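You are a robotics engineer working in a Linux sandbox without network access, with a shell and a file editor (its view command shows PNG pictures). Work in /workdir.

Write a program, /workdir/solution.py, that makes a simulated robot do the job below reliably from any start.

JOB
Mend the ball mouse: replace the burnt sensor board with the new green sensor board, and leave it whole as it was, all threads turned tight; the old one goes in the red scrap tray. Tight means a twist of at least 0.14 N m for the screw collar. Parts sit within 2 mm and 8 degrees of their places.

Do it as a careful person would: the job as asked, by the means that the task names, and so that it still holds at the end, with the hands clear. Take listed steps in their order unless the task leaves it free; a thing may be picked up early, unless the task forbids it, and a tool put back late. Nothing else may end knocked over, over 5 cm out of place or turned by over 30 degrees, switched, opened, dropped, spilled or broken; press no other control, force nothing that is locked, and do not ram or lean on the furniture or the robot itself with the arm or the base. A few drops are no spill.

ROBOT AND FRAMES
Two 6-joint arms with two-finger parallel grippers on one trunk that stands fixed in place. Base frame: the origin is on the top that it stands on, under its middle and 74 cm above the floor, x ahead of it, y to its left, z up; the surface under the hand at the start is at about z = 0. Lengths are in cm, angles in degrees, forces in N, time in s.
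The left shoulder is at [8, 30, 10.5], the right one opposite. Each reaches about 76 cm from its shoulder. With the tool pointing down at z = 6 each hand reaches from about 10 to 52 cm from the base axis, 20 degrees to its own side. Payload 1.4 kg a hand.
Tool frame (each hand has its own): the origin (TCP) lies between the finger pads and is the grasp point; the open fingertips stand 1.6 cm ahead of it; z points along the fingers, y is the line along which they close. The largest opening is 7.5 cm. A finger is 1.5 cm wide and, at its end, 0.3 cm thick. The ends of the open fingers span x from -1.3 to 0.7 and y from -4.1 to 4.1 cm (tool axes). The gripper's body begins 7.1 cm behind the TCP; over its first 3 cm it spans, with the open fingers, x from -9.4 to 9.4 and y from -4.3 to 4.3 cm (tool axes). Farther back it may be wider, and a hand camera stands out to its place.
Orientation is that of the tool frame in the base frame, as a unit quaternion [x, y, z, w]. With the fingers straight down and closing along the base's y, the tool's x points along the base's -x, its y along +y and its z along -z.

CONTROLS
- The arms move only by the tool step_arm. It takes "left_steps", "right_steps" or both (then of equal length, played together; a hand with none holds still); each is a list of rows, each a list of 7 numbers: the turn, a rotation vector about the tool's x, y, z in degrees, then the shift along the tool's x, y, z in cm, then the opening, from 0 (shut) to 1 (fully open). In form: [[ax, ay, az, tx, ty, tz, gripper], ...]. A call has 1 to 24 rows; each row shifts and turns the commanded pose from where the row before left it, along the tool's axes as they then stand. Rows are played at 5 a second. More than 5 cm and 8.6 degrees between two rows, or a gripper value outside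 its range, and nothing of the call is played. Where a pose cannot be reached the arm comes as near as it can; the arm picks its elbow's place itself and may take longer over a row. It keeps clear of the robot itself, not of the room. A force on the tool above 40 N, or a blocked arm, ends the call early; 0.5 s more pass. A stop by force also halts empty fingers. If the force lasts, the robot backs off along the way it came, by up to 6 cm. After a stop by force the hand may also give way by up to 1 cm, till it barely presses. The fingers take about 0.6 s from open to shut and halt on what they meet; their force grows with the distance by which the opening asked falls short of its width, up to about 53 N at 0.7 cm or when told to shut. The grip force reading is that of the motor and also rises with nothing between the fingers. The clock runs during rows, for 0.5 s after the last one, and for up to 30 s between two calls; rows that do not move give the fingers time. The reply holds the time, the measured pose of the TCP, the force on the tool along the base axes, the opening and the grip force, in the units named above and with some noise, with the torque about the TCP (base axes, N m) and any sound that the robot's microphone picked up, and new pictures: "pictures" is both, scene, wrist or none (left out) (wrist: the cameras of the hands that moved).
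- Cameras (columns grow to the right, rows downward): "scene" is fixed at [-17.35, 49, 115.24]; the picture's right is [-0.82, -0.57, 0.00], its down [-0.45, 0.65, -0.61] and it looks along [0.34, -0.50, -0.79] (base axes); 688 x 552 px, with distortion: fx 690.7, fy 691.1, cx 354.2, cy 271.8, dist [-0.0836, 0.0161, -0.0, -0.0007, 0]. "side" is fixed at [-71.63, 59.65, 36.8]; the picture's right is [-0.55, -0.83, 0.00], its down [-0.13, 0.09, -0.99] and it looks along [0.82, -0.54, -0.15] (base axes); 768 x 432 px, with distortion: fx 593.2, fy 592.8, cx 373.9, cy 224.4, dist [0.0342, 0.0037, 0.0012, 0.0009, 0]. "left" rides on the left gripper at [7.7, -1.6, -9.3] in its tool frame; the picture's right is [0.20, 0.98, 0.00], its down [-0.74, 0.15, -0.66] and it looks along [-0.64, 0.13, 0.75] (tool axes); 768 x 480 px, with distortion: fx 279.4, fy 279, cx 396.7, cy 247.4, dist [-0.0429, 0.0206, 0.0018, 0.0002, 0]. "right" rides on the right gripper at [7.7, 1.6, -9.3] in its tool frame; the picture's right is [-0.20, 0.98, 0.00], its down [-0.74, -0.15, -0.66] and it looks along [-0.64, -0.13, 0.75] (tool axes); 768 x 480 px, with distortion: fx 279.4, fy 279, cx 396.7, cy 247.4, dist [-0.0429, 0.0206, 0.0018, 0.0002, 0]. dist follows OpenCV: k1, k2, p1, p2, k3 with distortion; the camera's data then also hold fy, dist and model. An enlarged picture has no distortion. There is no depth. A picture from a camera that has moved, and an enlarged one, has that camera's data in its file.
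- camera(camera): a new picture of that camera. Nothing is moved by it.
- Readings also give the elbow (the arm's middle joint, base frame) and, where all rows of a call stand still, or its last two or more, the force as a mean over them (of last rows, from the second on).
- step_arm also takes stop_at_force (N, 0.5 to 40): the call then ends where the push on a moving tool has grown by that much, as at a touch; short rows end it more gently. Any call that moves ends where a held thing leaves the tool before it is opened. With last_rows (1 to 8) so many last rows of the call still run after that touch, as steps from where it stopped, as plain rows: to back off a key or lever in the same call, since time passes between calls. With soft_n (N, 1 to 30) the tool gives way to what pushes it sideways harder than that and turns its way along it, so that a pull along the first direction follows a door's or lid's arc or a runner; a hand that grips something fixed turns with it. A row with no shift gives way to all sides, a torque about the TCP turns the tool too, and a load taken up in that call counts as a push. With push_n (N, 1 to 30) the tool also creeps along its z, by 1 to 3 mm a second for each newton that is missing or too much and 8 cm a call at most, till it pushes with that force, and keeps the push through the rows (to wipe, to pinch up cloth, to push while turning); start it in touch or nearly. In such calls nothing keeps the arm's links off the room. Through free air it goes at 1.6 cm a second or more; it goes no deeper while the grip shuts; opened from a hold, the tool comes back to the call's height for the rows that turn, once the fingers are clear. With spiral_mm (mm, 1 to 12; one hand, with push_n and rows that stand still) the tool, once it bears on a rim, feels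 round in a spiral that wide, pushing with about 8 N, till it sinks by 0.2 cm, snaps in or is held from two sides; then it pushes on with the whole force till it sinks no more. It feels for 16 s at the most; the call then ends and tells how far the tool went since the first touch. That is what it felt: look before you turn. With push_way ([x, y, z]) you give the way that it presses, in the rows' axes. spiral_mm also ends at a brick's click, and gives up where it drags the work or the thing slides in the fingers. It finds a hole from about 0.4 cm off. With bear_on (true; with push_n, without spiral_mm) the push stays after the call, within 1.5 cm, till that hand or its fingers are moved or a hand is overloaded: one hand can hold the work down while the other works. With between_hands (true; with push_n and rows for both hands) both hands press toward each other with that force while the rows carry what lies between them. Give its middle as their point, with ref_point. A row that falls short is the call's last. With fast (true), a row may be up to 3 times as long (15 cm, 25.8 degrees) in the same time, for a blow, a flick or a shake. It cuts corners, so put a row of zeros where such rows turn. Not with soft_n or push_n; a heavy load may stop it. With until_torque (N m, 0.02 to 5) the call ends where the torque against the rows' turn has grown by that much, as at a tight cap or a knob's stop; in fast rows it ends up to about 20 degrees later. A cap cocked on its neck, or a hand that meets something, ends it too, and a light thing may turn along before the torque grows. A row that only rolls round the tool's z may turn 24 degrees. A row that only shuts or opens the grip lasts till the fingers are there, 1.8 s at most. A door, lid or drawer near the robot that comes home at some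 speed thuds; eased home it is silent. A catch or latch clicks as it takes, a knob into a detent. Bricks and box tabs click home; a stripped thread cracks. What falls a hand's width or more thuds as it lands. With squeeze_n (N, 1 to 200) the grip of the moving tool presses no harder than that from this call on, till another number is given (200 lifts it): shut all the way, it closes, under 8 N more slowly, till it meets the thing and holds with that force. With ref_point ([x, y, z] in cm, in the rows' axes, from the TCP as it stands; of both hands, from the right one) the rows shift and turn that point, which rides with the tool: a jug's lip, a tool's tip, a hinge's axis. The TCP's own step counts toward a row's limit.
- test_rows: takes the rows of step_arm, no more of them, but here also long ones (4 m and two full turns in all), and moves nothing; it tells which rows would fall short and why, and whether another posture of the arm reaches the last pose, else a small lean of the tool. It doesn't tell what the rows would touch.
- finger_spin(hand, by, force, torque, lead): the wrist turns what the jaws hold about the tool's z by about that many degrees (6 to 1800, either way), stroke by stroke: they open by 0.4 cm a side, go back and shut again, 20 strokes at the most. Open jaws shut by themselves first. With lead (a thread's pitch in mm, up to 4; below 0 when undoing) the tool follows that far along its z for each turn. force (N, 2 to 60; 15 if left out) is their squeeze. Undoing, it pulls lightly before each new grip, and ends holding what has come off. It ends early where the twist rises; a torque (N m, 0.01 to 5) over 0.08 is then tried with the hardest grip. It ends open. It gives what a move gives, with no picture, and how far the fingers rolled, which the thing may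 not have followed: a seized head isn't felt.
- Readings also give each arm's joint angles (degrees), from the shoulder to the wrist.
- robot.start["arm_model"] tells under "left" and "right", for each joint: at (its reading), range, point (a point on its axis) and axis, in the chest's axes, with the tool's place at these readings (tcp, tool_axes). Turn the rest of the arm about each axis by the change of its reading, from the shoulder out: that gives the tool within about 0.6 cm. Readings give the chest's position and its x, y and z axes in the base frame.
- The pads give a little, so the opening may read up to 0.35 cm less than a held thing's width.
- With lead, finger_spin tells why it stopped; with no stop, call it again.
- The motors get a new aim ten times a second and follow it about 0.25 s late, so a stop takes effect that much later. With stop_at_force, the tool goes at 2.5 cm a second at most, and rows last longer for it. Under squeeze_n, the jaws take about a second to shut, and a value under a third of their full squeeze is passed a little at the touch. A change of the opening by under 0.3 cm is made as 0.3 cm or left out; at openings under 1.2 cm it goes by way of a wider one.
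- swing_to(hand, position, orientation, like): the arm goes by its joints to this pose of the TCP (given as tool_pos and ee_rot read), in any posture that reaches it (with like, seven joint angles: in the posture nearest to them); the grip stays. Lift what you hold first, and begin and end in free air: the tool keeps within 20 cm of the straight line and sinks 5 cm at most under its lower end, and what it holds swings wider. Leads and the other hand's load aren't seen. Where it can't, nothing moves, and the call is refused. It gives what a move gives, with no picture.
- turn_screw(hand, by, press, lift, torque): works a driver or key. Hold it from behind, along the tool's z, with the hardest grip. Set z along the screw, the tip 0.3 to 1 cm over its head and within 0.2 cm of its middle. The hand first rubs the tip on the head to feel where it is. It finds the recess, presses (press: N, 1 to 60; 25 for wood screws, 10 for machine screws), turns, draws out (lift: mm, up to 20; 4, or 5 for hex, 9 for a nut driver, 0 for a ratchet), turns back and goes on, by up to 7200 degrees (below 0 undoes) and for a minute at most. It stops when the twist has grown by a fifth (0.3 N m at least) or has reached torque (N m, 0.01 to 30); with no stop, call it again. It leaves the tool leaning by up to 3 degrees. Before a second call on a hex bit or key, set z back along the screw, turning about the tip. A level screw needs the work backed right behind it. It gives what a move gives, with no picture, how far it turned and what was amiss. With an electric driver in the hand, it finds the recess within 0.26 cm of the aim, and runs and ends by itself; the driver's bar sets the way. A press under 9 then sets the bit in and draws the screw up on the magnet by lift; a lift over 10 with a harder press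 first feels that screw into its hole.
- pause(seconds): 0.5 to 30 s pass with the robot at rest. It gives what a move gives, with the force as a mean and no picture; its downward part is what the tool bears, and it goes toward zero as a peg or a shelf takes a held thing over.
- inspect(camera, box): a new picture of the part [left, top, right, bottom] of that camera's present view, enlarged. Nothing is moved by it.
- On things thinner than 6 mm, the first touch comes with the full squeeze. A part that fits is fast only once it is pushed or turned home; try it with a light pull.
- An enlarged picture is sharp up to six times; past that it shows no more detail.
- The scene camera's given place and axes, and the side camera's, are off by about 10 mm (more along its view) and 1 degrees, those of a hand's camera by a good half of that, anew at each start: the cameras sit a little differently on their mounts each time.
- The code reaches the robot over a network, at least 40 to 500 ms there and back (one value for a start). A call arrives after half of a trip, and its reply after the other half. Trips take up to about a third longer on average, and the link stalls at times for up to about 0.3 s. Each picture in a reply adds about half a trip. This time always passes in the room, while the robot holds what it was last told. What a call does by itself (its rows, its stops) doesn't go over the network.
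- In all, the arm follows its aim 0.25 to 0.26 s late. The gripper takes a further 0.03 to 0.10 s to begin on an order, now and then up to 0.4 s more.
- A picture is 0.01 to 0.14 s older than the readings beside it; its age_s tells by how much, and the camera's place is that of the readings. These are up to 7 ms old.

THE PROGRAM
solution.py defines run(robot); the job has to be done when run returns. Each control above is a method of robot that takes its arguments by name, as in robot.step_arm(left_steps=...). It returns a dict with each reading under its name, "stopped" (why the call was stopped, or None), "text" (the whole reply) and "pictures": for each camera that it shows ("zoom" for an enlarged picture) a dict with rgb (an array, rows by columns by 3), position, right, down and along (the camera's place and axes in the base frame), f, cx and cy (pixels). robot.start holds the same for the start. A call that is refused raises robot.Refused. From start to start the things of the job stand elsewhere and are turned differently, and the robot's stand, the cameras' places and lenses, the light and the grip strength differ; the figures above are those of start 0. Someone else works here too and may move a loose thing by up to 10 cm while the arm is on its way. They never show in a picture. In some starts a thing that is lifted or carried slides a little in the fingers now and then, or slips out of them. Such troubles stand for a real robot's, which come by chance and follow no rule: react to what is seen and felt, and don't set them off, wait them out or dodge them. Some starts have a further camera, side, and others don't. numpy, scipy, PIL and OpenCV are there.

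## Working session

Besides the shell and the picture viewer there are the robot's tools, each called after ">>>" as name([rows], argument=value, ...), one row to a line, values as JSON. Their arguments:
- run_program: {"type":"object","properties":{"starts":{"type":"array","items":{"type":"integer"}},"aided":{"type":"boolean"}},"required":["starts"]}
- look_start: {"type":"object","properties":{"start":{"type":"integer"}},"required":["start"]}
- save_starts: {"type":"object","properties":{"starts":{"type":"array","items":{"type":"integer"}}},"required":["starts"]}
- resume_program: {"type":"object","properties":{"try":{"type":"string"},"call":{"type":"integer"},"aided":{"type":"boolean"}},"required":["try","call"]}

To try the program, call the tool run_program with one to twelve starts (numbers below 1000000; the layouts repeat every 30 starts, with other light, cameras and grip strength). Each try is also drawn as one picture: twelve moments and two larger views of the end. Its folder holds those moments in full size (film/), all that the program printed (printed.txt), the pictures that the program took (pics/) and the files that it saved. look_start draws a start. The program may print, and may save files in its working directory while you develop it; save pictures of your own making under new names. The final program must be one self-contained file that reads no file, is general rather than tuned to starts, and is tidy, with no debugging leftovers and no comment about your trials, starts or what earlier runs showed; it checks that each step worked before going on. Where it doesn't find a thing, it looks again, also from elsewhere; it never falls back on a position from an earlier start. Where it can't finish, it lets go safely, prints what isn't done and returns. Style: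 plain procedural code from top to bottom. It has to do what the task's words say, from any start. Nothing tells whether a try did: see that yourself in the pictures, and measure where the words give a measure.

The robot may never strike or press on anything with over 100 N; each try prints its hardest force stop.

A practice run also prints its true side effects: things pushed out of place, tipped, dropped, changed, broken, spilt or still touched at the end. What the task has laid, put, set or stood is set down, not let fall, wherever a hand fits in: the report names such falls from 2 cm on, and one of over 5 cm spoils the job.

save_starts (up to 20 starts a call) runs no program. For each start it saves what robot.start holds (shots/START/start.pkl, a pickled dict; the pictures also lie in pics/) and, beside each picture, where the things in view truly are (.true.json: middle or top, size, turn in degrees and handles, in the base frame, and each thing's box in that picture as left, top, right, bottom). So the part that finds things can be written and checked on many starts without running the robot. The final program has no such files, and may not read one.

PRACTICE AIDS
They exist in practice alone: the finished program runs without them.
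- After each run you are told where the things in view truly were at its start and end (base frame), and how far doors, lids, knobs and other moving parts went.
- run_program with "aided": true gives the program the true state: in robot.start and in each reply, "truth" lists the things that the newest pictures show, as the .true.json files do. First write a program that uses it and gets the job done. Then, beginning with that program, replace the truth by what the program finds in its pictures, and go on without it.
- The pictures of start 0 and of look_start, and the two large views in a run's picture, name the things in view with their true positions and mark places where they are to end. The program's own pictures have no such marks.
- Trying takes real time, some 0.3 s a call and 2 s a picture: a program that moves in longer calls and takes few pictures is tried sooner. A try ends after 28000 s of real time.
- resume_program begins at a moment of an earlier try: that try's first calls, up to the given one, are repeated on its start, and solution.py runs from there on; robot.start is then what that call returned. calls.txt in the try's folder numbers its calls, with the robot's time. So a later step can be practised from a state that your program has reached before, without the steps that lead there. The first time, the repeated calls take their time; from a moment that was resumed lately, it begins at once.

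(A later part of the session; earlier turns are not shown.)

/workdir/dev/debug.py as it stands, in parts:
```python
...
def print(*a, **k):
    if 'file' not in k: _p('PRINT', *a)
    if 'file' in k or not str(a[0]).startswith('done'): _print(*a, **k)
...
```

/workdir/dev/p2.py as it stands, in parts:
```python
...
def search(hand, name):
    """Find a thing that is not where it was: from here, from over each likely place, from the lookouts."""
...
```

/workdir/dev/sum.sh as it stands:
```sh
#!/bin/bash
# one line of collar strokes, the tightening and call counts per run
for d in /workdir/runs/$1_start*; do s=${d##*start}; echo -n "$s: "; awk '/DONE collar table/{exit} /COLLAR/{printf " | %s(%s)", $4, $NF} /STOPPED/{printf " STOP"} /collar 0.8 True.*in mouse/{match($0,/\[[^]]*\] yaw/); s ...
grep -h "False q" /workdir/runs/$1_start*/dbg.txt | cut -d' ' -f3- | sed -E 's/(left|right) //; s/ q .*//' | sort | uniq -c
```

View /workdir/runs/027_start100/film.png

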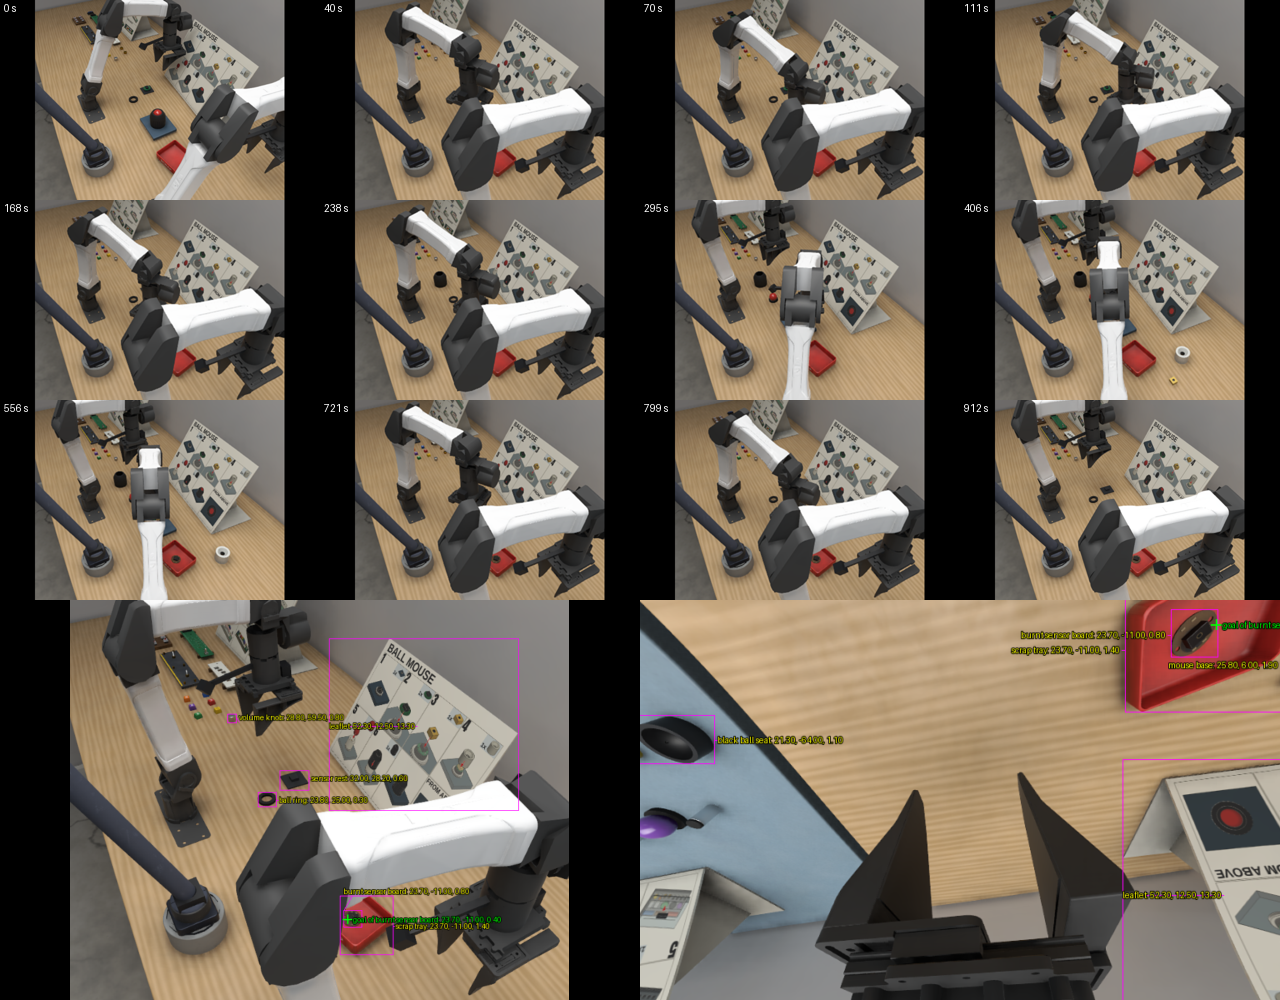

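>>> run_program(starts=[112,113,114,115,116,117,118,119,120,121,122,123])

```text
start 112: the program ran to its end; ended at 668 s after 652 calls; force stops 0; side effects: none; picture: runs/028_start112/film.png
truly, at the start (base frame, cm): green sensor board middle [33.8, 6.6, 1.6], turned -73.0 degrees; red ball middle [25.8, -9.0, 6.7], turned -90.0 degrees; screw collar middle [25.8, -9.0, 4.6], turned -90.0 degrees; red scrap tray top [29.2, -27.1, 0.4], turned -114.0 degrees; scrap tray middle [29.2, -27.1, 1.4], turned -114.0 degrees; volume knob middle [28.8, 44.5, 0.8], turned -90.0 degrees; leaflet middle [51.6, -5.0, 13.3], turned -98.0 degrees; mouse base middle [25.8, -9.0, 1.9], turned -90.0 degrees; thumb nut middle [35.8, 48.5, 0.6], turned -90.0 degrees; sensor rest middle [33.8, 6.6, 0.6], turned -73.0 degrees; ball ring middle [23.8, 10.0, 0.3], turned -90.0 degrees; switch plate middle [35.3, 68.5, 1.4], turned -90.0 degrees; plate rest middle [35.3, 68.5, 0.6], turned -90.0 degrees
truly, at the end (base frame, cm): green sensor board middle [25.8, -9.0, 3.7], turned -90.0 degrees; bearing cup middle [25.8, -9.1, 4.2], turned 60.0 degrees; red ball middle [25.8, -9.1, 6.7], turned -90.0 degrees; screw collar middle [25.8, -9.0, 4.6], turned 38.0 degrees; burnt sensor board middle [29.3, -27.2, 0.8], turned 126.0 degrees; red scrap tray top [29.2, -27.1, 0.4], turned -114.0 degrees; scrap tray middle [29.2, -27.1, 1.4], turned -114.0 degrees; volume knob middle [28.8, 44.5, 0.8], turned -90.0 degrees; thumb nut middle [35.8, 48.5, 0.6], turned -90.0 degrees; mouse base middle [25.8, -9.0, 1.9], turned -90.0 degrees; ball ring middle [23.8, 10.0, 0.3], turned -90.0 degrees; sensor rest middle [33.8, 6.6, 0.6], turned -73.0 degrees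; leaflet middle [51.6, -5.0, 13.3], turned -98.0 degrees; switch plate middle [35.3, 68.5, 1.4], turned -90.0 degrees; plate rest middle [35.3, 68.5, 0.6], turned -90.0 degrees
real time 1025 cpu 55

start 113: the program ran to its end; ended at 642 s after 615 calls; force stops 0; side effects: none; picture: runs/028_start113/film.png
truly, at the start (base frame, cm): green sensor board middle [38.8, 16.3, 1.6], turned -51.0 degrees; red ball middle [25.8, 1.0, 6.7], turned -90.0 degrees; screw collar middle [25.8, 1.0, 4.6], turned -90.0 degrees; red scrap tray top [27.1, -26.9, 0.4], turned -91.0 degrees; scrap tray middle [27.1, -26.9, 1.4], turned -91.0 degrees; sensor rest middle [38.8, 16.3, 0.6], turned -51.0 degrees; ball ring middle [23.8, 20.0, 0.3], turned -90.0 degrees; leaflet middle [55.9, -9.7, 13.3], turned -86.0 degrees; volume knob middle [28.8, 54.5, 0.8], turned -90.0 degrees; thumb nut middle [35.8, 58.5, 0.6], turned -90.0 degrees; mouse base middle [25.8, 1.0, 1.9], turned -90.0 degrees; black ball seat middle [21.3, -69.0, 1.1], turned -94.0 degrees
truly, at the end (base frame, cm): green sensor board middle [25.7, 0.9, 3.7], turned -89.0 degrees; yellow lens middle [25.8, 0.9, 4.0], turned -88.0 degrees; red ball middle [25.7, 0.9, 6.7], turned 92.0 degrees; screw collar middle [25.7, 0.9, 4.6], turned 130.0 degrees; burnt sensor board middle [27.1, -26.8, 0.8], turned -61.0 degrees; red scrap tray top [27.1, -26.9, 0.4], turned -91.0 degrees; scrap tray middle [27.1, -26.9, 1.4], turned -91.0 degrees; ball ring middle [23.8, 20.0, 0.3], turned -90.0 degrees; sensor rest middle [38.8, 16.3, 0.6], turned -51.0 degrees; volume knob middle [28.8, 54.5, 0.8], turned -90.0 degrees; thumb nut middle [35.8, 58.5, 0.6], turned -90.0 degrees;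 mouse base middle [25.7, 0.9, 1.9], turned -89.0 degrees; black ball seat middle [21.3, -69.0, 1.1], turned -94.0 degrees; leaflet middle [55.9, -9.7, 13.3], turned -86.0 degrees; screw vial middle [11.8, -69.0, 2.0], turned -84.0 degrees
real time 1027 cpu 64

start 114: the program ran to its end; ended at 709 s after 645 calls; force stops 0; side effects: none; picture: runs/028_start114/film.png
truly, at the start (base frame, cm): green sensor board middle [37.3, 13.0, 1.6], turned -115.0 degrees; red ball middle [30.8, 1.0, 6.7], turned -90.0 degrees; screw collar middle [30.8, 1.0, 4.6], turned -90.0 degrees; scrap tray middle [33.1, -22.9, 1.4], turned -89.0 degrees; ball ring middle [28.8, 20.0, 0.3], turned -90.0 degrees; sensor rest middle [37.3, 13.0, 0.6], turned -115.0 degrees; leaflet middle [56.1, 11.8, 13.3], turned -88.0 degrees; volume knob middle [33.8, 54.5, 0.8], turned -90.0 degrees; thumb nut middle [40.8, 58.5, 0.6], turned -90.0 degrees; mouse base middle [30.8, 1.0, 1.9], turned -90.0 degrees
truly, at the end (base frame, cm): green sensor board middle [30.8, 1.1, 3.7], turned -91.0 degrees; yellow lens middle [30.8, 1.1, 4.0], turned -91.0 degrees; bearing cup middle [30.8, 1.1, 4.2], turned -58.0 degrees; red ball middle [30.8, 1.1, 6.7], turned -91.0 degrees; screw collar middle [30.8, 1.1, 4.6], turned -53.0 degrees; burnt sensor board middle [33.1, -23.1, 0.8], turned -59.0 degrees; red scrap tray top [33.1, -22.9, 0.4], turned -89.0 degrees; scrap tray middle [33.1, -22.9, 1.4], turned -89.0 degrees; ball ring middle [29.0, 20.0, 0.3], turned -90.0 degrees; volume knob middle [33.8, 54.5, 0.8], turned -90.0 degrees; sensor rest middle [37.3, 13.0, 0.6], turned -115.0 degrees; mouse base middle [30.8, 1.1, 1.9], turned -90.0 degrees; leaflet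 middle [56.1, 11.8, 13.3], turned -88.0 degrees; black ball seat middle [26.3, -69.0, 1.1], turned -94.0 degrees
real time 1072 cpu 57

start 115: the program ran to its end; ended at 638 s after 626 calls; force stops 0; side effects: none; picture: runs/028_start115/film.png
truly, at the start (base frame, cm): green sensor board middle [36.3, 14.8, 1.6], turned -68.0 degrees; red ball middle [30.8, 1.0, 6.7], turned -90.0 degrees; screw collar middle [30.8, 1.0, 4.6], turned -90.0 degrees; red scrap tray top [33.0, -13.1, 0.4], turned -94.0 degrees; ball ring middle [28.8, 20.0, 0.3], turned -90.0 degrees; sensor rest middle [36.3, 14.8, 0.6], turned -68.0 degrees; scrap tray middle [33.0, -13.1, 1.4], turned -94.0 degrees; volume knob middle [33.8, 54.5, 0.8], turned -90.0 degrees; thumb nut middle [40.8, 58.5, 0.6], turned -90.0 degrees; mouse base middle [30.8, 1.0, 1.9], turned -90.0 degrees; leaflet middle [58.5, -2.1, 13.3], turned -79.0 degrees; black ball seat middle [26.3, -69.0, 1.1], turned -94.0 degrees
truly, at the end (base frame, cm): green sensor board middle [30.8, 1.0, 3.7], turned -90.0 degrees; bearing cup middle [30.9, 1.0, 4.2], turned -90.0 degrees; red ball middle [30.9, 1.0, 6.7], turned -60.0 degrees; screw collar middle [30.8, 1.0, 4.6], turned -52.0 degrees; burnt sensor board middle [33.0, -13.1, 0.8], turned 116.0 degrees; red scrap tray top [33.0, -13.1, 0.4], turned -94.0 degrees; ball ring middle [28.9, 20.0, 0.3], turned -90.0 degrees; scrap tray middle [33.0, -13.1, 1.4], turned -94.0 degrees; sensor rest middle [36.3, 14.8, 0.6], turned -68.0 degrees; mouse base middle [30.8, 1.0, 1.9], turned -90.0 degrees; black ball seat middle [26.3, -69.0, 1.1], turned -94.0 degrees
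once more: a place is out of reach
real time 979 cpu 56

start 116: the program ran to its end; ended at 747 s after 632 calls; force stops 0; side effects: none; picture: runs/028_start116/film.png
truly, at the start (base frame, cm): green sensor board middle [38.3, 13.7, 1.6], turned -118.0 degrees; red ball middle [30.8, 1.0, 6.7], turned -90.0 degrees; screw collar middle [30.8, 1.0, 4.6], turned -90.0 degrees; red scrap tray top [25.2, -14.9, 0.4], turned -70.0 degrees; ball ring middle [28.8, 20.0, 0.3], turned -90.0 degrees; sensor rest middle [38.3, 13.7, 0.6], turned -118.0 degrees; scrap tray middle [25.2, -14.9, 1.4], turned -70.0 degrees; volume knob middle [33.8, 54.5, 0.8], turned -90.0 degrees; leaflet middle [57.3, 7.1, 13.3], turned -79.0 degrees; thumb nut middle [40.8, 58.5, 0.6], turned -90.0 degrees; mouse base middle [30.8, 1.0, 1.9], turned -90.0 degrees
truly, at the end (base frame, cm): green sensor board middle [30.5, 0.8, 3.7], turned -86.0 degrees; yellow lens middle [30.5, 0.8, 4.0], turned -86.0 degrees; bearing cup middle [30.4, 0.8, 4.2], turned 94.0 degrees; red ball middle [30.4, 0.8, 6.7], turned 124.0 degrees; screw collar middle [30.5, 0.7, 4.6], turned -50.0 degrees; burnt sensor board middle [25.3, -14.8, 0.8], turned 109.0 degrees; red scrap tray top [25.2, -14.9, 0.4], turned -70.0 degrees; ball ring middle [28.7, 20.0, 0.3], turned -90.0 degrees; scrap tray middle [25.2, -14.9, 1.4], turned -70.0 degrees; sensor rest middle [38.3, 13.7, 0.6], turned -118.0 degrees; volume knob middle [33.8, 54.5, 0.8], turned -90.0 degrees; thumb nut middle [40.8, 58.5, 0.6], turned -90.0 degrees; mouse base middle [30.5, 0.7, 1.9], turned -86.0 degrees; black ball seat middle [26.3, -69.0, 1.1], turned -94.0 degrees; leaflet middle [57.3, 7.1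, 13.3], turned -79.0 degrees
real time 1082 cpu 58

start 117: the program ran to its end; ended at 884 s after 634 calls; force stops 0; side effects: none; picture: runs/028_start117/film.png
truly, at the start (base frame, cm): green sensor board middle [37.2, 22.6, 1.6], turned -54.0 degrees; red ball middle [30.8, 11.0, 6.7], turned -90.0 degrees; screw collar middle [30.8, 11.0, 4.6], turned -90.0 degrees; red scrap tray top [27.6, -13.2, 0.4], turned -118.0 degrees; sensor rest middle [37.2, 22.6, 0.6], turned -54.0 degrees; ball ring middle [28.8, 30.0, 0.3], turned -90.0 degrees; mouse base middle [30.8, 11.0, 1.9], turned -90.0 degrees; scrap tray middle [27.6, -13.2, 1.4], turned -118.0 degrees; leaflet middle [56.8, 1.2, 13.3], turned -91.0 degrees; black ball seat middle [26.3, -59.0, 1.1], turned -94.0 degrees; screw vial middle [16.8, -59.0, 2.0], turned -84.0 degrees
truly, at the end (base frame, cm): green sensor board middle [30.8, 11.0, 3.7], turned -90.0 degrees; yellow lens middle [30.7, 10.9, 4.0], turned -90.0 degrees; bearing cup middle [30.7, 11.0, 4.2], turned -80.0 degrees; red ball middle [30.7, 11.0, 6.7], turned -150.0 degrees; screw collar middle [30.8, 11.0, 4.6], turned -45.0 degrees; burnt sensor board middle [27.7, -12.8, 0.8], turned -178.0 degrees; red scrap tray top [27.6, -13.2, 0.4], turned -118.0 degrees; ball ring middle [28.9, 30.0, 0.3], turned -90.0 degrees; sensor rest middle [37.2, 22.6, 0.6], turned -54.0 degrees; scrap tray middle [27.6, -13.2, 1.4], turned -118.0 degrees; mouse base middle [30.8, 11.0, 1.9], turned -90.0 degrees; black ball seat middle [26.3, -59.0, 1.1], turned -94.0 degrees; screw vial middle [16.8, -59.0, 2.0], turned -84.0 degrees; volume knob middle [33.8, 64.5, 0.8], turned -90.0 degrees; thumb nut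 middle [40.8, 68.5, 0.6], turned -90.0 degrees; rubber ring middle [35.8, -74.0, 0.3], turned -90.0 degrees
real time 1241 cpu 55

start 118: the program ran to its end; ended at 783 s after 661 calls; force stops 0; side effects: none; picture: runs/028_start118/film.png
truly, at the start (base frame, cm): green sensor board middle [38.6, 19.3, 1.6], turned -110.0 degrees; red ball middle [30.8, 1.0, 6.7], turned -90.0 degrees; screw collar middle [30.8, 1.0, 4.6], turned -90.0 degrees; red scrap tray top [26.5, -21.5, 0.4], turned -114.0 degrees; sensor rest middle [38.6, 19.3, 0.6], turned -110.0 degrees; ball ring middle [28.8, 20.0, 0.3], turned -90.0 degrees; scrap tray middle [26.5, -21.5, 1.4], turned -114.0 degrees; volume knob middle [33.8, 54.5, 0.8], turned -90.0 degrees; leaflet middle [58.9, -6.3, 13.3], turned -82.0 degrees; thumb nut middle [40.8, 58.5, 0.6], turned -90.0 degrees; mouse base middle [30.8, 1.0, 1.9], turned -90.0 degrees; black ball seat middle [26.3, -69.0, 1.1], turned -94.0 degrees
truly, at the end (base frame, cm): green sensor board middle [31.0, 1.2, 3.7], turned -87.0 degrees; red ball middle [30.9, 1.2, 6.7], turned -54.0 degrees; screw collar middle [31.0, 1.2, 4.6], turned 38.0 degrees; burnt sensor board middle [26.6, -21.5, 0.8], turned 96.0 degrees; red scrap tray top [26.5, -21.5, 0.4], turned -114.0 degrees; scrap tray middle [26.5, -21.5, 1.4], turned -114.0 degrees; ball ring middle [28.8, 20.0, 0.3], turned -90.0 degrees; sensor rest middle [38.6, 19.3, 0.6], turned -110.0 degrees; mouse base middle [31.0, 1.2, 1.9], turned -87.0 degrees; black ball seat middle [26.3, -69.0, 1.1], turned -94.0 degrees; screw vial middle [16.8, -69.0, 2.0], turned -84.0 degrees; leaflet middle [58.9, -6.3, 13.3], turned -82.0 degrees
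real time 1124 cpu 58

start 119: the program ran to its end; ended at 692 s after 661 calls; force stops 0; side effects: none; picture: runs/028_start119/film.png
truly, at the start (base frame, cm): green sensor board middle [35.4, 24.3, 1.6], turned -86.0 degrees; red ball middle [30.8, 1.0, 6.7], turned -90.0 degrees; screw collar middle [30.8, 1.0, 4.6], turned -90.0 degrees; red scrap tray top [25.2, -23.0, 0.4], turned -56.0 degrees; sensor rest middle [35.4, 24.3, 0.6], turned -86.0 degrees; ball ring middle [28.8, 20.0, 0.3], turned -90.0 degrees; scrap tray middle [25.2, -23.0, 1.4], turned -56.0 degrees; leaflet middle [59.0, -11.0, 13.3], turned -79.0 degrees; volume knob middle [33.8, 54.5, 0.8], turned -90.0 degrees; thumb nut middle [40.8, 58.5, 0.6], turned -90.0 degrees; mouse base middle [30.8, 1.0, 1.9], turned -90.0 degrees; black ball seat middle [26.3, -69.0, 1.1], turned -94.0 degrees
truly, at the end (base frame, cm): green sensor board middle [29.5, 0.0, 3.7], turned -76.0 degrees; bearing cup middle [29.5, 0.0, 4.2], turned -72.0 degrees; red ball middle [29.5, 0.0, 6.7], turned -39.0 degrees; screw collar middle [29.6, 0.0, 4.6], turned -73.0 degrees; burnt sensor board middle [25.2, -22.9, 0.8], turned 93.0 degrees; red scrap tray top [25.2, -23.0, 0.4], turned -56.0 degrees; scrap tray middle [25.2, -23.0, 1.4], turned -56.0 degrees; ball ring middle [28.8, 20.0, 0.3], turned -90.0 degrees; sensor rest middle [35.4, 24.3, 0.6], turned -86.0 degrees; volume knob middle [33.8, 54.5, 0.8], turned -90.0 degrees; thumb nut middle [40.8, 58.5, 0.6], turned -90.0 degrees; mouse base middle [29.6, 0.0, 1.9], turned -76.0 degrees; black ball seat middle [26.3, -69.0, 1.1], turned -94.0 degrees; screw vial middle [16.8, -69.0, 2.0], turned -84.0 degrees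; leaflet middle [59.0, -11.0, 13.3], turned -79.0 degrees
real time 1098 cpu 59

start 120: the program ran to its end; ended at 631 s after 619 calls; force stops 0; side effects: none; picture: runs/028_start120/film.png
truly, at the start (base frame, cm): green sensor board middle [27.1, 2.6, 1.6], turned -79.0 degrees; red ball middle [30.8, -9.0, 6.7], turned -90.0 degrees; screw collar middle [30.8, -9.0, 4.6], turned -90.0 degrees; red scrap tray top [32.6, -35.5, 0.4], turned -61.0 degrees; scrap tray middle [32.6, -35.5, 1.4], turned -61.0 degrees; volume knob middle [33.8, 44.5, 0.8], turned -90.0 degrees; thumb nut middle [40.8, 48.5, 0.6], turned -90.0 degrees; ball ring middle [28.8, 10.0, 0.3], turned -90.0 degrees; mouse base middle [30.8, -9.0, 1.9], turned -90.0 degrees; leaflet middle [58.9, -6.1, 13.3], turned -79.0 degrees; sensor rest middle [27.1, 2.6, 0.6], turned -79.0 degrees; switch plate middle [40.3, 68.5, 1.4], turned -90.0 degrees; plate rest middle [40.3, 68.5, 0.6], turned -90.0 degrees
truly, at the end (base frame, cm): green sensor board middle [30.8, -9.0, 3.7], turned -91.0 degrees; red ball middle [30.8, -9.0, 6.7], turned 180.0 degrees; screw collar middle [30.8, -9.0, 4.6], turned -50.0 degrees; burnt sensor board middle [32.7, -35.6, 0.8], turned -91.0 degrees; red scrap tray top [32.6, -35.5, 0.4], turned -61.0 degrees; scrap tray middle [32.6, -35.5, 1.4], turned -61.0 degrees; volume knob middle [33.8, 44.5, 0.8], turned -90.0 degrees; thumb nut middle [40.8, 48.5, 0.6], turned -90.0 degrees; ball ring middle [28.8, 10.0, 0.3], turned -90.0 degrees; mouse base middle [30.8, -9.0, 1.9], turned -90.0 degrees; sensor rest middle [27.1, 2.6, 0.6], turned -79.0 degrees; switch plate middle [40.3, 68.5, 1.4], turned -90.0 degrees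; plate rest middle [40.3, 68.5, 0.6], turned -90.0 degrees; leaflet middle [58.9, -6.1, 13.3], turned -79.0 degrees
real time 991 cpu 57

start 121: the program ran to its end; ended at 772 s after 646 calls; force stops 0; side effects: none; picture: runs/028_start121/film.png
truly, at the start (base frame, cm): green sensor board middle [32.6, 15.3, 1.6], turned -68.0 degrees; red ball middle [25.8, -4.0, 6.7], turned -90.0 degrees; screw collar middle [25.8, -4.0, 4.6], turned -90.0 degrees; red scrap tray top [23.2, -20.2, 0.4], turned -112.0 degrees; sensor rest middle [32.6, 15.3, 0.6], turned -68.0 degrees; scrap tray middle [23.2, -20.2, 1.4], turned -112.0 degrees; ball ring middle [23.8, 15.0, 0.3], turned -90.0 degrees; volume knob middle [28.8, 49.5, 0.8], turned -90.0 degrees; thumb nut middle [35.8, 53.5, 0.6], turned -90.0 degrees; mouse base middle [25.8, -4.0, 1.9], turned -90.0 degrees; leaflet middle [54.6, -1.4, 13.3], turned -80.0 degrees
truly, at the end (base frame, cm): green sensor board middle [25.8, -4.0, 3.7], turned -90.0 degrees; yellow lens middle [25.8, -3.9, 4.0], turned -90.0 degrees; bearing cup middle [25.8, -4.0, 4.2], turned -90.0 degrees; red ball middle [25.8, -4.0, 6.7], turned 93.0 degrees; screw collar middle [25.8, -4.0, 4.6], turned 46.0 degrees; burnt sensor board middle [23.2, -20.2, 0.8], turned 98.0 degrees; red scrap tray top [23.2, -20.2, 0.4], turned -112.0 degrees; scrap tray middle [23.2, -20.2, 1.4], turned -112.0 degrees; volume knob middle [28.8, 49.5, 0.8], turned -90.0 degrees; ball ring middle [23.8, 15.1, 0.3], turned -90.0 degrees; sensor rest middle [32.6, 15.3, 0.6], turned -68.0 degrees; thumb nut middle [35.8, 53.5, 0.6], turned -90.0 degrees; mouse base middle [25.8, -4.0, 1.9], turned -90.0 degrees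; black ball seat middle [21.3, -74.0, 1.1], turned -94.0 degrees; leaflet middle [54.6, -1.4, 13.3], turned -80.0 degrees; switch plate middle [35.3, 73.5, 1.4], turned -90.0 degrees
real time 1164 cpu 57

start 122: the program ran to its end; ended at 799 s after 722 calls; force stops 0; side effects: none; picture: runs/028_start122/film.png
truly, at the start (base frame, cm): green sensor board middle [33.2, 23.8, 1.6], turned -102.0 degrees; red ball middle [25.8, 6.0, 6.7], turned -90.0 degrees; screw collar middle [25.8, 6.0, 4.6], turned -90.0 degrees; sensor rest middle [33.2, 23.8, 0.6], turned -102.0 degrees; scrap tray middle [26.4, -19.9, 1.4], turned -118.0 degrees; ball ring middle [23.8, 25.0, 0.3], turned -90.0 degrees; leaflet middle [54.9, 12.6, 13.3], turned -90.0 degrees; mouse base middle [25.8, 6.0, 1.9], turned -90.0 degrees; volume knob middle [28.8, 59.5, 0.8], turned -90.0 degrees; thumb nut middle [35.8, 63.5, 0.6], turned -90.0 degrees; black ball seat middle [21.3, -64.0, 1.1], turned -94.0 degrees
truly, at the end (base frame, cm): green sensor board middle [25.8, 6.0, 3.7], turned -90.0 degrees; red ball middle [25.8, 6.0, 6.7], turned -91.0 degrees; screw collar middle [25.8, 6.0, 4.6], turned 102.0 degrees; burnt sensor board middle [26.7, -19.9, 0.8], turned -57.0 degrees; red scrap tray top [26.4, -19.9, 0.4], turned -118.0 degrees; ball ring middle [23.7, 25.1, 0.3], turned -90.0 degrees; sensor rest middle [33.2, 23.8, 0.6], turned -102.0 degrees; scrap tray middle [26.4, -19.9, 1.4], turned -118.0 degrees; volume knob middle [28.8, 59.5, 0.8], turned -90.0 degrees; mouse base middle [25.8, 6.0, 1.9], turned -90.0 degrees; black ball seat middle [21.3, -64.0, 1.1], turned -94.0 degrees; leaflet middle [54.9, 12.6, 13.3], turned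 -90.0 degrees; screw vial middle [11.8, -64.0, 2.0], turned -84.0 degrees
once more: the collar was not where it was expected
real time 1187 cpu 71

start 123: the program ran to its end; ended at 798 s after 676 calls; force stops 0; side effects: none; picture: runs/028_start123/film.png
truly, at the start (base frame, cm): green sensor board middle [37.2, 30.7, 1.6], turned -101.0 degrees; red ball middle [30.8, 6.0, 6.7], turned -90.0 degrees; screw collar middle [30.8, 6.0, 4.6], turned -90.0 degrees; red scrap tray top [31.9, -10.5, 0.4], turned -58.0 degrees; sensor rest middle [37.2, 30.7, 0.6], turned -101.0 degrees; ball ring middle [28.8, 25.0, 0.3], turned -90.0 degrees; scrap tray middle [31.9, -10.5, 1.4], turned -58.0 degrees; mouse base middle [30.8, 6.0, 1.9], turned -90.0 degrees; leaflet middle [58.0, 4.2, 13.3], turned -86.0 degrees; volume knob middle [33.8, 59.5, 0.8], turned -90.0 degrees; thumb nut middle [40.8, 63.5, 0.6], turned -90.0 degrees; black ball seat middle [26.3, -64.0, 1.1], turned -94.0 degrees; screw vial middle [16.8, -64.0, 2.0], turned -84.0 degrees
truly, at the end (base frame, cm): green sensor board middle [30.8, 5.9, 3.7], turned -91.0 degrees; yellow lens middle [30.9, 5.9, 4.0], turned -90.0 degrees; red ball middle [30.8, 5.9, 6.7], turned 159.0 degrees; screw collar middle [30.8, 5.9, 4.6], turned -19.0 degrees; burnt sensor board middle [32.0, -10.4, 0.8], turned 122.0 degrees; red scrap tray top [31.9, -10.5, 0.4], turned -58.0 degrees; ball ring middle [28.8, 25.0, 0.3], turned -90.0 degrees; sensor rest middle [37.2, 30.7, 0.6], turned -101.0 degrees; scrap tray middle [31.9, -10.5, 1.4], turned -58.0 degrees; mouse base middle [30.8, 5.9, 1.9], turned -91.0 degrees; volume knob middle [33.8, 59.5, 0.8], turned -90.0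 degrees; black ball seat middle [26.3, -64.0, 1.1], turned -94.0 degrees; screw vial middle [16.8, -64.0, 2.0], turned -84.0 degrees; thumb nut middle [40.8, 63.5, 0.6], turned -90.0 degrees; leaflet middle [58.0, 4.2, 13.3], turned -86.0 degrees
real time 1210 cpu 60
```

```bash
cd /workdir; dev/sum.sh 028; echo; grep -n -B8 -A5 "once more" runs/028_start115/dbg.txt | cut -c1-150; echo; grep -n -B14 -A3 "once more" runs/028_start122/dbg.txt | cut -c1-150; echo; grep -E "COLLAR|rolled|TIGHTEN|STOPPED|sweep" runs/028_start119/dbg.txt | cut -c1-170
```

```text
112:  | 0.002(-89.2) 0.11 | 0.114(-89.2) 0.20 | 0.221(-89.2) 0.32 | 0.312(-89.1) 0.72 0.39  || drag 0.03 tq 0.35] -0.009 -89.4
113:  | 0.007(-90.7) 0.12 | 0.116(-90.6) 0.23 | 0.215(-90.4) 0.34 | 0.319(-90.4) 0.53 0.37  || drag 0.07 tq 0.45] 0.010 -89.5
114:  | 0.005(-91.4) 0.11 | 0.133(-89.8) 0.23 | 0.239(-89.9) 0.34 | 0.347(-89.9) 0.57 0.41  || drag 0.02 tq 0.34] 0.026 -90.1
115:  | 0.012(90.3) 0.12 | 0.121(90.9) 0.21 | 0.229(91.0) 0.33 | 0.347(91.2) 0.47 0.58 0.41  || drag 0.04 tq 0.41] 0.006 90.7
116:  | 0.015(88.4) 0.11 | 0.110(90.3) 0.22 | 0.230(90.4) 0.33 | 0.334(90.4) 1.08 0.43  || drag 0.05 tq ] 0.005 94.6
117:  | -0.012(92.0) 0.10 | 0.098(91.8) 0.21 | 0.207(91.8) 0.32 | 0.318(91.7) 0.70 0.39  || drag 0.04 tq 0.42] -0.011 91.4
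118:  | 0.001(89.9) 0.11 | 0.106(93.0) 0.22 | 0.223(92.9) 0.33 | 0.319(92.9) 0.75 0.39  || drag 0.01 tq 0.35] -0.010 92.7
119:  | 0.004(-94.6) 0.13 | 0.114(-89.6) 0.21 | 0.223(-87.2) 0.33 | 0.338(-81.8) 0.79 0.42  || drag 0.00 tq 0.35] -0.008 -75.9
120:  | -0.002(88.0) 0.10 | 0.110(88.0) 0.22 | 0.221(88.0) 0.32 | 0.294(88.1) 0.61 0.40  || drag 0.08 tq 0.46] 0.011 89.2
121:  | 0.002(-86.0) 0.12 | 0.122(-86.4) 0.21 | 0.199(-86.7) 0.32 | 0.323(-86.8) 0.44 0.66 0.39  || drag 0.05 tq ] 0.009 -88.2
122:  | 0.000(87.1) 0.11 | 0.116(89.3) 0.23 | 0.222(89.4) 0.33 | 0.319(89.6) 0.68 0.44  || drag 0.07 tq ] 0.004 89.3
123:  | 0.004(-90.8) 0.11 | 0.108(-89.3) 0.21 | 0.211(-89.2) 0.32 | 0.333(-89.0) 0.77 0.39  || drag 0.04 tq 0.47] 0.000 -90.2
      9 sight collar 2.5 False
      1 sight collar 4.0 False
     12 sight green board 2.5 False
      4 sight mouse 2.5 False
      1 sight mouse 3 False
     10 sight ring 2.5 False

172-[311 310s] held burnt board True q 0.97 [ 0.08 -0.    2.21] up [-0.23  0.09] gap 1.1
173-[312 310s] sight right mouse 0.4 True q 1.00 [30.93  1.15  0.01] yaw 90.0 lean 0.0
174-[315 313s] sight right mouse 0.4 True q 1.00 [30.93  1.15  0.01] yaw 90.0 lean 0.0
175-[315 313s]   offset [-0.1  -0.04  0.76] F [-0.8 -0.7 -1. ]
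176-[316 313s] sight right mouse 0.4 True q 1.00 [30.93  1.15  0.01] yaw 90.0 lean 0.0
177-[318 314s] held burnt board True q 0.98 [0.08 0.   2.21] up [-0.2  0.1] gap 1.1
178-[320 321s] travel right [ 33.15 -13.56   8.29] goal [ 33.17 -13.76   6.19]
179-[321 321s] sight right tray 2.5 True q 0.89 [ 33.44 -13.12   0.04] yaw -94.9 lean 0.9
180:[321 321s] PRINT once more: a place is out of reach
181-[322 321s] held burnt board True q 1.00 [ 0.07 -0.    2.22] up [-0.11  0.19] gap 1.1
182-[323 323s] travel right [ 33.31 -13.22   7.85] goal [ 33.36 -13.12   7.75]
183-[324 323s] sight right tray 2.5 True q 0.91 [ 33.39 -13.05   0.01] yaw -94.7 lean 1.0
184-[326 325s] sight right tray 0.6 True q 0.89 [ 33.39 -13.11  -0.02] yaw -94.8 lean 1.0
185-[327 325s] held burnt board True q 1.00 [ 0.07 -0.    2.22] up [-0.1   0.22] gap 1.1

350-[584 610s] sight left collar 4.0 False q 0.27 
351-[586 612s] sight left collar 2.5 False q 0.27 
352-[587 618s] travel left [24.68  5.56 13.27] goal [24.75  5.61 13.  ]
353-[589 618s] sight left collar 2.5 False q 0.47 
354-[590 618s] sight left collar 2.5 False q 0.62 
355-[591 618s] sight left collar 2.5 False q 0.36 
356-[592 618s] sight left collar 2.5 False q 0.35 
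357-[593 627s] travel left [30.96 21.96 12.92] goal [30.66 22.1  13.  ]
358-[595 627s] sight left collar 2.5 False q 0.96 
359-[596 627s] sight left collar 2.5 False q 0.29 
360-[597 627s] sight left collar 2.5 False q 0.56 
361-[598 635s] travel left [29.95 42.87 13.06] goal [29.86 42.82 13.  ]
362-[600 635s] sight left collar 2.5 True q 0.97 [29.77 44.35  0.11] yaw 180.0 lean 1.3
363-[600 635s] SEARCHED collar [29.77 44.35  0.11] yaw 180.0 lean 1.3 False
364:[600 635s] PRINT once more: the collar was not where it was expected
365-[600 635s] GRASP collar mouse left tilt 0 yaw -60
366-[602 640s] travel left [29.81 44.13 10.58] goal [29.87 44.03 10.6 ]
367-[603 640s] sight left collar 2.5 True q 0.99 [29.83 44.29  0.11] yaw -180.0 lean 1.0

[24 25s] sweep ('left', np.float64(-145.31798611772953), np.float64(44.682013882270475))
[37 40s] COLLAR 0.004 yaw -145 mouse yaw -94.6
[40 49s] rolled None to 43.4 [-0.51 -0.61 -0.09] [-4.7  5.7  0.9]
[43 51s] sweep ('left', np.float64(-144.49517204256742), np.float64(45.50482795743258))
[50 60s] COLLAR 0.114 yaw -144 mouse yaw -89.6
[53 69s] rolled None to 44.4 [-0.57 -0.58 -0.03] [3.2 0.8 1.8]
[56 71s] sweep ('left', np.float64(-145.12479748412963), np.float64(44.87520251587037))
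[67 84s] COLLAR 0.223 yaw -145 mouse yaw -87.2
[70 93s] rolled None to 43.7 [-0.47 -0.63 -0.09] [-4.6  5.5  0. ]
[73 95s] sweep ('left', np.float64(-146.0049531064983), np.float64(43.995046893501694))
[81 105s] COLLAR 0.338 yaw -146 mouse yaw -81.8
[84 119s] rolled None to 43.7 [ 0.    0.01 -0.03] [ 1.4  0.3 -0.4]
[587 566s] sweep ('left', np.float64(-147.19417308294624), np.float64(42.805826917053764))
[600 576s] COLLAR 0.424 yaw 43 mouse yaw -75.8
[603 588s] rolled None to -146.6 [0.03 0.23 0.09] [ 4.2 -4.9  3.1]
[603 588s] TIGHTEN False limit 0.09 yaw -146.6 [0.03 0.23 0.09]
[604 590s] sweep ('left', np.float64(-147.247772267629), np.float64(42.752227732371026))
[614 602s] COLLAR 0.313 yaw 43 mouse yaw -75.7
[617 615s] rolled None to -147.2 [0.2  0.31 0.  ] [ 2.5 -3.6  4.4]
[617 615s] TIGHTEN False limit 0.00 yaw -147.2 [0.2  0.31 0.  ]
[618 616s] sweep ('left', np.float64(-147.21288657099993), np.float64(42.78711342900008))
[624 624s] COLLAR 0.212 yaw 43 mouse yaw -75.7
[627 636s] rolled None to -146.9 [0.43 0.47 0.06] [ 1.3 -2.7  5.1]
[627 636s] TIGHTEN False limit 0.00 yaw -146.9 [0.43 0.47 0.06]
[628 637s] sweep ('left', np.float64(-147.2204310442922), np.float64(42.77956895570779))
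[638 649s] COLLAR 0.096 yaw 43 mouse yaw -75.7
[641 660s] STOPPED stopped in row 13 (left hand): the torque grew by the amount asked; the commanded pose is now the measured one
[641 664s] rolled stopped in row 13 (left hand): the torque grew by the amount asked; the commanded pose is now the measured one to -99.3 [-0.09  0.02 -0.1 ] [-0.9  1.2  
[651 679s] TIGHTEN True limit 0.00 yaw -110.1 [0.29 0.45 0.35]
[659 684s] COLLAR -0.008 yaw -111 mouse yaw -75.9
```

```bash
cd /workdir && awk '/DONE collar table/{exit} {print}' runs/028_start119/dbg.txt | sed -n '17,75p' | cut -c1-140; for d in runs/02[0-2]_start* runs/027_start* runs/028_start*; do awk -v d=$d '/COLLAR/{n++; y[n]=$NF} /DONE collar table/{m=n} END{s=y[m+1]-y[1]; e=y[n]-y[m+1]; if (s>90) s-=180; if (s<-90) s+=180; if (s>3||s<-3||e>3||e<-3) printf "%s un %.1f on %.1f\n", d, s, e}' $d/dbg.txt; done
```

```text
[24 25s] sight left mouse 3 True q 0.84 [31.07 -0.21  0.01] yaw -96.2 lean 0.4
[24 25s] errors [-0.21  0.6  -0.86 -0.45  0.39  0.63  0.4  -0.2   0.32 -0.78 -0.07 -0.   -0.   -0.06 31.07 -0.22 83.79] [ 0.03  0.26  0.08  
[24 25s] PRINT done: find the parts
[24 25s] sweep ('left', np.float64(-145.31798611772953), np.float64(44.682013882270475))
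[26 33s] travel left [31.13 -0.24 12.36] goal [31.01 -0.25 12.31]
[27 33s] sight left mouse 2.5 True q 0.91 [31.87 -0.29  0.01] yaw -94.8 lean 0.2
[29 35s] sight left mouse 0.6 True q 0.98 [31.75 -0.33  0.01] yaw -94.7 lean 0.0
[30 35s] sight left collar 0.4 True q 0.85 [0.01 0.01 1.67] yaw 0.0 lean 0.3 in mouse
[32 37s] sight left mouse 0.6 True q 1.00 [31.75 -0.36 -0.  ] yaw -94.6 lean 0.1
[36 40s] sight left mouse 0.4 True q 1.00 [31.75 -0.34  0.01] yaw -94.6 lean 0.1
[37 40s] sight left collar 0.4 True q 0.79 [0.   0.02 1.65] yaw 0.0 lean 0.2 in mouse
[37 40s] COLLAR 0.004 yaw -145 mouse yaw -94.6
[38 42s] shut 5.78 26.9 F [ 1.1 -2.1  1. ]
[40 49s] rolled None to 43.4 [-0.51 -0.61 -0.09] [-4.7  5.7  0.9]
[41 49s] sight left mouse 0.4 True q 1.00 [31.23  0.47 -0.05] yaw -90.2 lean 0.2
[42 49s] sight left collar 0.8 True q 0.82 [ 0.   -0.    1.78] yaw 0.0 lean 0.2 in mouse
[43 51s] sweep ('left', np.float64(-144.49517204256742), np.float64(45.50482795743258))
[46 58s] sight left mouse 0.6 True q 1.00 [31.23 -0.66  0.03] yaw -90.2 lean 0.2
[49 60s] sight left mouse 0.4 True q 1.00 [31.27 -0.6  -0.01] yaw -89.6 lean 0.1
[50 60s] sight left collar 0.4 True q 0.79 [-0.01 -0.    1.76] yaw 0.0 lean 0.1 in mouse
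[50 60s] COLLAR 0.114 yaw -144 mouse yaw -89.6
[51 62s] shut 5.74 26.0 F [ 0.9 -1.4  1.4]
[53 69s] rolled None to 44.4 [-0.57 -0.58 -0.03] [3.2 0.8 1.8]
[54 69s] sight left mouse 0.4 True q 1.00 [31.    0.07  0.04] yaw -87.6 lean 0.6
[55 69s] sight left collar 0.8 True q 0.79 [0.01 0.   1.86] yaw 0.1 lean 0.2 in mouse
[56 71s] sweep ('left', np.float64(-145.12479748412963), np.float64(44.87520251587037))
[59 78s] sight left mouse 0.6 True q 1.00 [31.04 -0.97  0.01] yaw -87.6 lean 0.1
[66 84s] sight left mouse 0.4 True q 1.00 [31.07 -0.93 -0.  ] yaw -87.2 lean 0.1
[67 84s] sight left collar 0.4 True q 0.82 [0.01 0.03 1.87] yaw 0.0 lean 0.2 in mouse
[67 84s] COLLAR 0.223 yaw -145 mouse yaw -87.2
[68 86s] shut 5.81 28.0 F [ 0.4 -0.2  0.7]
[70 93s] rolled None to 43.7 [-0.47 -0.63 -0.09] [-4.6  5.5  0. ]
[71 93s] sight left mouse 0.4 True q 1.00 [30.65 -0.44  0.01] yaw -82.1 lean 0.3
[72 93s] sight left collar 0.8 True q 0.80 [ 0.01 -0.04  1.98] yaw 0.1 lean 0.2 in mouse
[73 95s] sweep ('left', np.float64(-146.0049531064983), np.float64(43.995046893501694))
[76 102s] sight left mouse 0.6 True q 1.00 [30.6  -1.46  0.01] yaw -82.1 lean 0.1
[80 105s] sight left mouse 0.4 True q 1.00 [30.63 -1.41  0.  ] yaw -81.8 lean 0.1
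[81 105s] sight left collar 0.4 True q 0.76 [-0.06  0.07  1.99] yaw 0.0 lean 0.5 in mouse
[81 105s] COLLAR 0.338 yaw -146 mouse yaw -81.8
[82 108s] shut 5.72 27.1 F [ 1.6 -2.2  0.5]
[84 119s] rolled None to 43.7 [ 0.    0.01 -0.03] [ 1.4  0.3 -0.4]
[85 119s] sight left mouse 0.4 True q 1.00 [30.3  -0.42 -0.06] yaw -79.3 lean 0.4
[86 119s] sight left collar 0.8 True q 0.81 [ 0.3  -0.11  2.44] yaw 0.0 lean 1.7 in mouse
[89 122s] sight left collar 0.8 True q 0.85 [-0.   -0.03  2.07] yaw 0.0 lean 0.2 in mouse
[90 123s] GRASP collar table left tilt 0 yaw -139
[94 132s] travel left [30.09 -0.42 12.95] goal [30.17 -0.36 13.05]
[95 132s] sight left mouse 2.5 True q 1.00 [30.36 -1.3   0.03] yaw -79.4 lean 0.1
[96 132s] sight left collar 0.4 True q 0.91 [-0.05 -0.03  2.05] yaw 0.0 lean 0.3 in mouse
[99 136s] sight left mouse 0.6 True q 1.00 [30.38 -1.31 -0.  ] yaw -79.2 lean 0.1
[100 136s] sight left collar 0.4 True q 0.88 [-0.03 -0.01  2.09] yaw 0.0 lean 0.1 in mouse
[103 139s] sight left mouse 0.4 True q 1.00 [30.37 -1.33 -0.01] yaw -79.1 lean 0.1
[104 139s] sight left collar 0.4 True q 0.81 [-0.05  0.03  2.1 ] yaw 0.1 lean 0.4 in mouse
[105 141s] shut 5.81 26.4 F [ 0.2 -1.   0.2]
[106 141s] held collar True q 0.75 [0.1  0.05 2.74] up [-0.04 -0.61] gap 5.81
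[107 141s] sight left mouse 0.4 True q 1.00 [30.37 -1.32  0.  ] yaw -79.1 lean 0.1
[110 144s] sight left mouse 0.4 True q 1.00 [30.37 -1.33  0.  ] yaw -79.1 lean 0.1
[110 144s]   offset [ 0.04 -0.07  1.2 ] F [0.6 0.9 0.6]
[111 144s] sight left mouse 0.4 True q 1.00 [30.38 -1.32  0.01] yaw -79.1 lean 0.1
[113 145s] sight left mouse 0.4 True q 1.00 [30.39 -1.32  0.01] yaw -79.1 lean 0.1
runs/020_start35 un 4.4 on -0.5
runs/020_start38 un 18.4 on -0.3
runs/020_start43 un 3.6 on 0.1
runs/021_start45 un 5.9 on -0.3
runs/021_start46 un 5.3 on -0.4
runs/021_start52 un 5.4 on -0.5
runs/021_start54 un 7.6 on -0.1
runs/021_start56 un 6.5 on -0.1
runs/022_start59 un 14.7 on -0.1
runs/022_start64 un 6.4 on -0.5
runs/022_start67 un 89.3 on 90.6
runs/022_start71 un -89.5 on -89.7
runs/028_start116 un 6.4 on -0.2
runs/028_start119 un 18.8 on -0.1
```

```bash
cd /workdir && cat > /tmp/ecc.py <<'EOF'
import re,glob,sys,numpy as np
for d in sorted(sum([glob.glob('runs/%s_start*'%r) for r in sys.argv[1:]],[])):
    L=open(d+'/dbg.txt').read().split('\n')
    out=[];last=None;pend=False
    for l in L:
        m=re.search(r'sight \w+ mouse [\d.]+ True q [\d.]+ \[([^]]*)\] yaw ([-\d.]+)',l)
        if m:
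            p=np.array(m.group(1).split(),float)[:2]; y=float(m.group(2))
            if pend and last is not None: out.append('%.2f/%.1f'%(np.linalg.norm(p-last[0]),y-last[1])); pend=False
            last=(p,y)
        if ' sweep ' in l: pend=True
        if 'DONE collar table' in l: break
    print(d[5:],' '.join(out[1:]))
EOF
python /tmp/ecc.py 027 028; python /tmp/ecc.py 020 022 | grep -E "38|59"; grep -h errors runs/028_start119/dbg.txt | tail -1
```

```text
027_start100 0.07/0.0 0.01/0.0 0.02/-0.1
027_start101 0.01/0.0 0.03/-0.1 0.01/0.0
027_start102 0.01/0.1 0.03/0.0 0.02/0.0
027_start103 0.10/0.2 0.03/0.1 0.06/0.0
027_start104 0.80/-0.2 0.79/-0.2 0.65/-0.2
027_start105 0.06/0.0 0.05/0.0 0.01/-0.2
027_start106 0.05/0.1 0.01/0.0 0.01/-0.1
027_start107 0.04/0.0 0.00/-0.1 0.00/-0.1
027_start108 0.04/-0.1 0.02/-0.1 0.01/0.0
027_start109 0.02/-0.3 0.03/-0.1 0.01/-0.1
027_start110 0.02/-0.2 0.01/-0.2 0.01/-0.2
027_start111 0.02/0.1 0.01/0.1 0.04/0.0
028_start112 0.01/-0.1 0.01/-0.1 0.01/-0.1
028_start113 0.00/0.0 0.01/0.0 0.01/-0.1
028_start114 0.01/0.0 0.02/0.1 0.01/-0.1
028_start115 0.07/0.1 0.02/0.0 0.01/-0.1
028_start116 0.02/0.2 0.03/0.1 0.03/0.0
028_start117 0.01/-0.1 0.02/-0.1 0.01/-0.1
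028_start118 0.01/0.0 0.01/0.0 0.03/-0.1
028_start119 1.13/0.0 1.04/0.0 1.02/0.0
028_start120 0.04/0.0 0.01/-0.1 0.01/-0.1
028_start121 0.01/-0.1 0.01/-0.1 0.01/-0.1
028_start122 0.08/0.2 0.02/0.0 0.04/0.0
028_start123 0.05/0.1 0.08/0.1 0.06/0.0
020_start38 0.19/0.3 0.01/-0.2 0.04/-0.2 0.03/-0.1 0.05/0.2 0.06/-0.3
022_start59 1.02/-0.3 0.99/-0.2 0.88/-0.1
[661 692s] errors [  0.77   0.74  -0.93  -1.25   0.93   7.23   0.36  -0.21  -0.02   0.07  -0.76   0.04   0.04  -0.19  29.99  -0.96 104.08] [  0.03   0.11   0.02   1.89  -1.6   -0.25   0.31   0.02  -0.21  -0.26  -0.04  -0.04   0.1   -0.01  28.51   0.66 -73.92]
```

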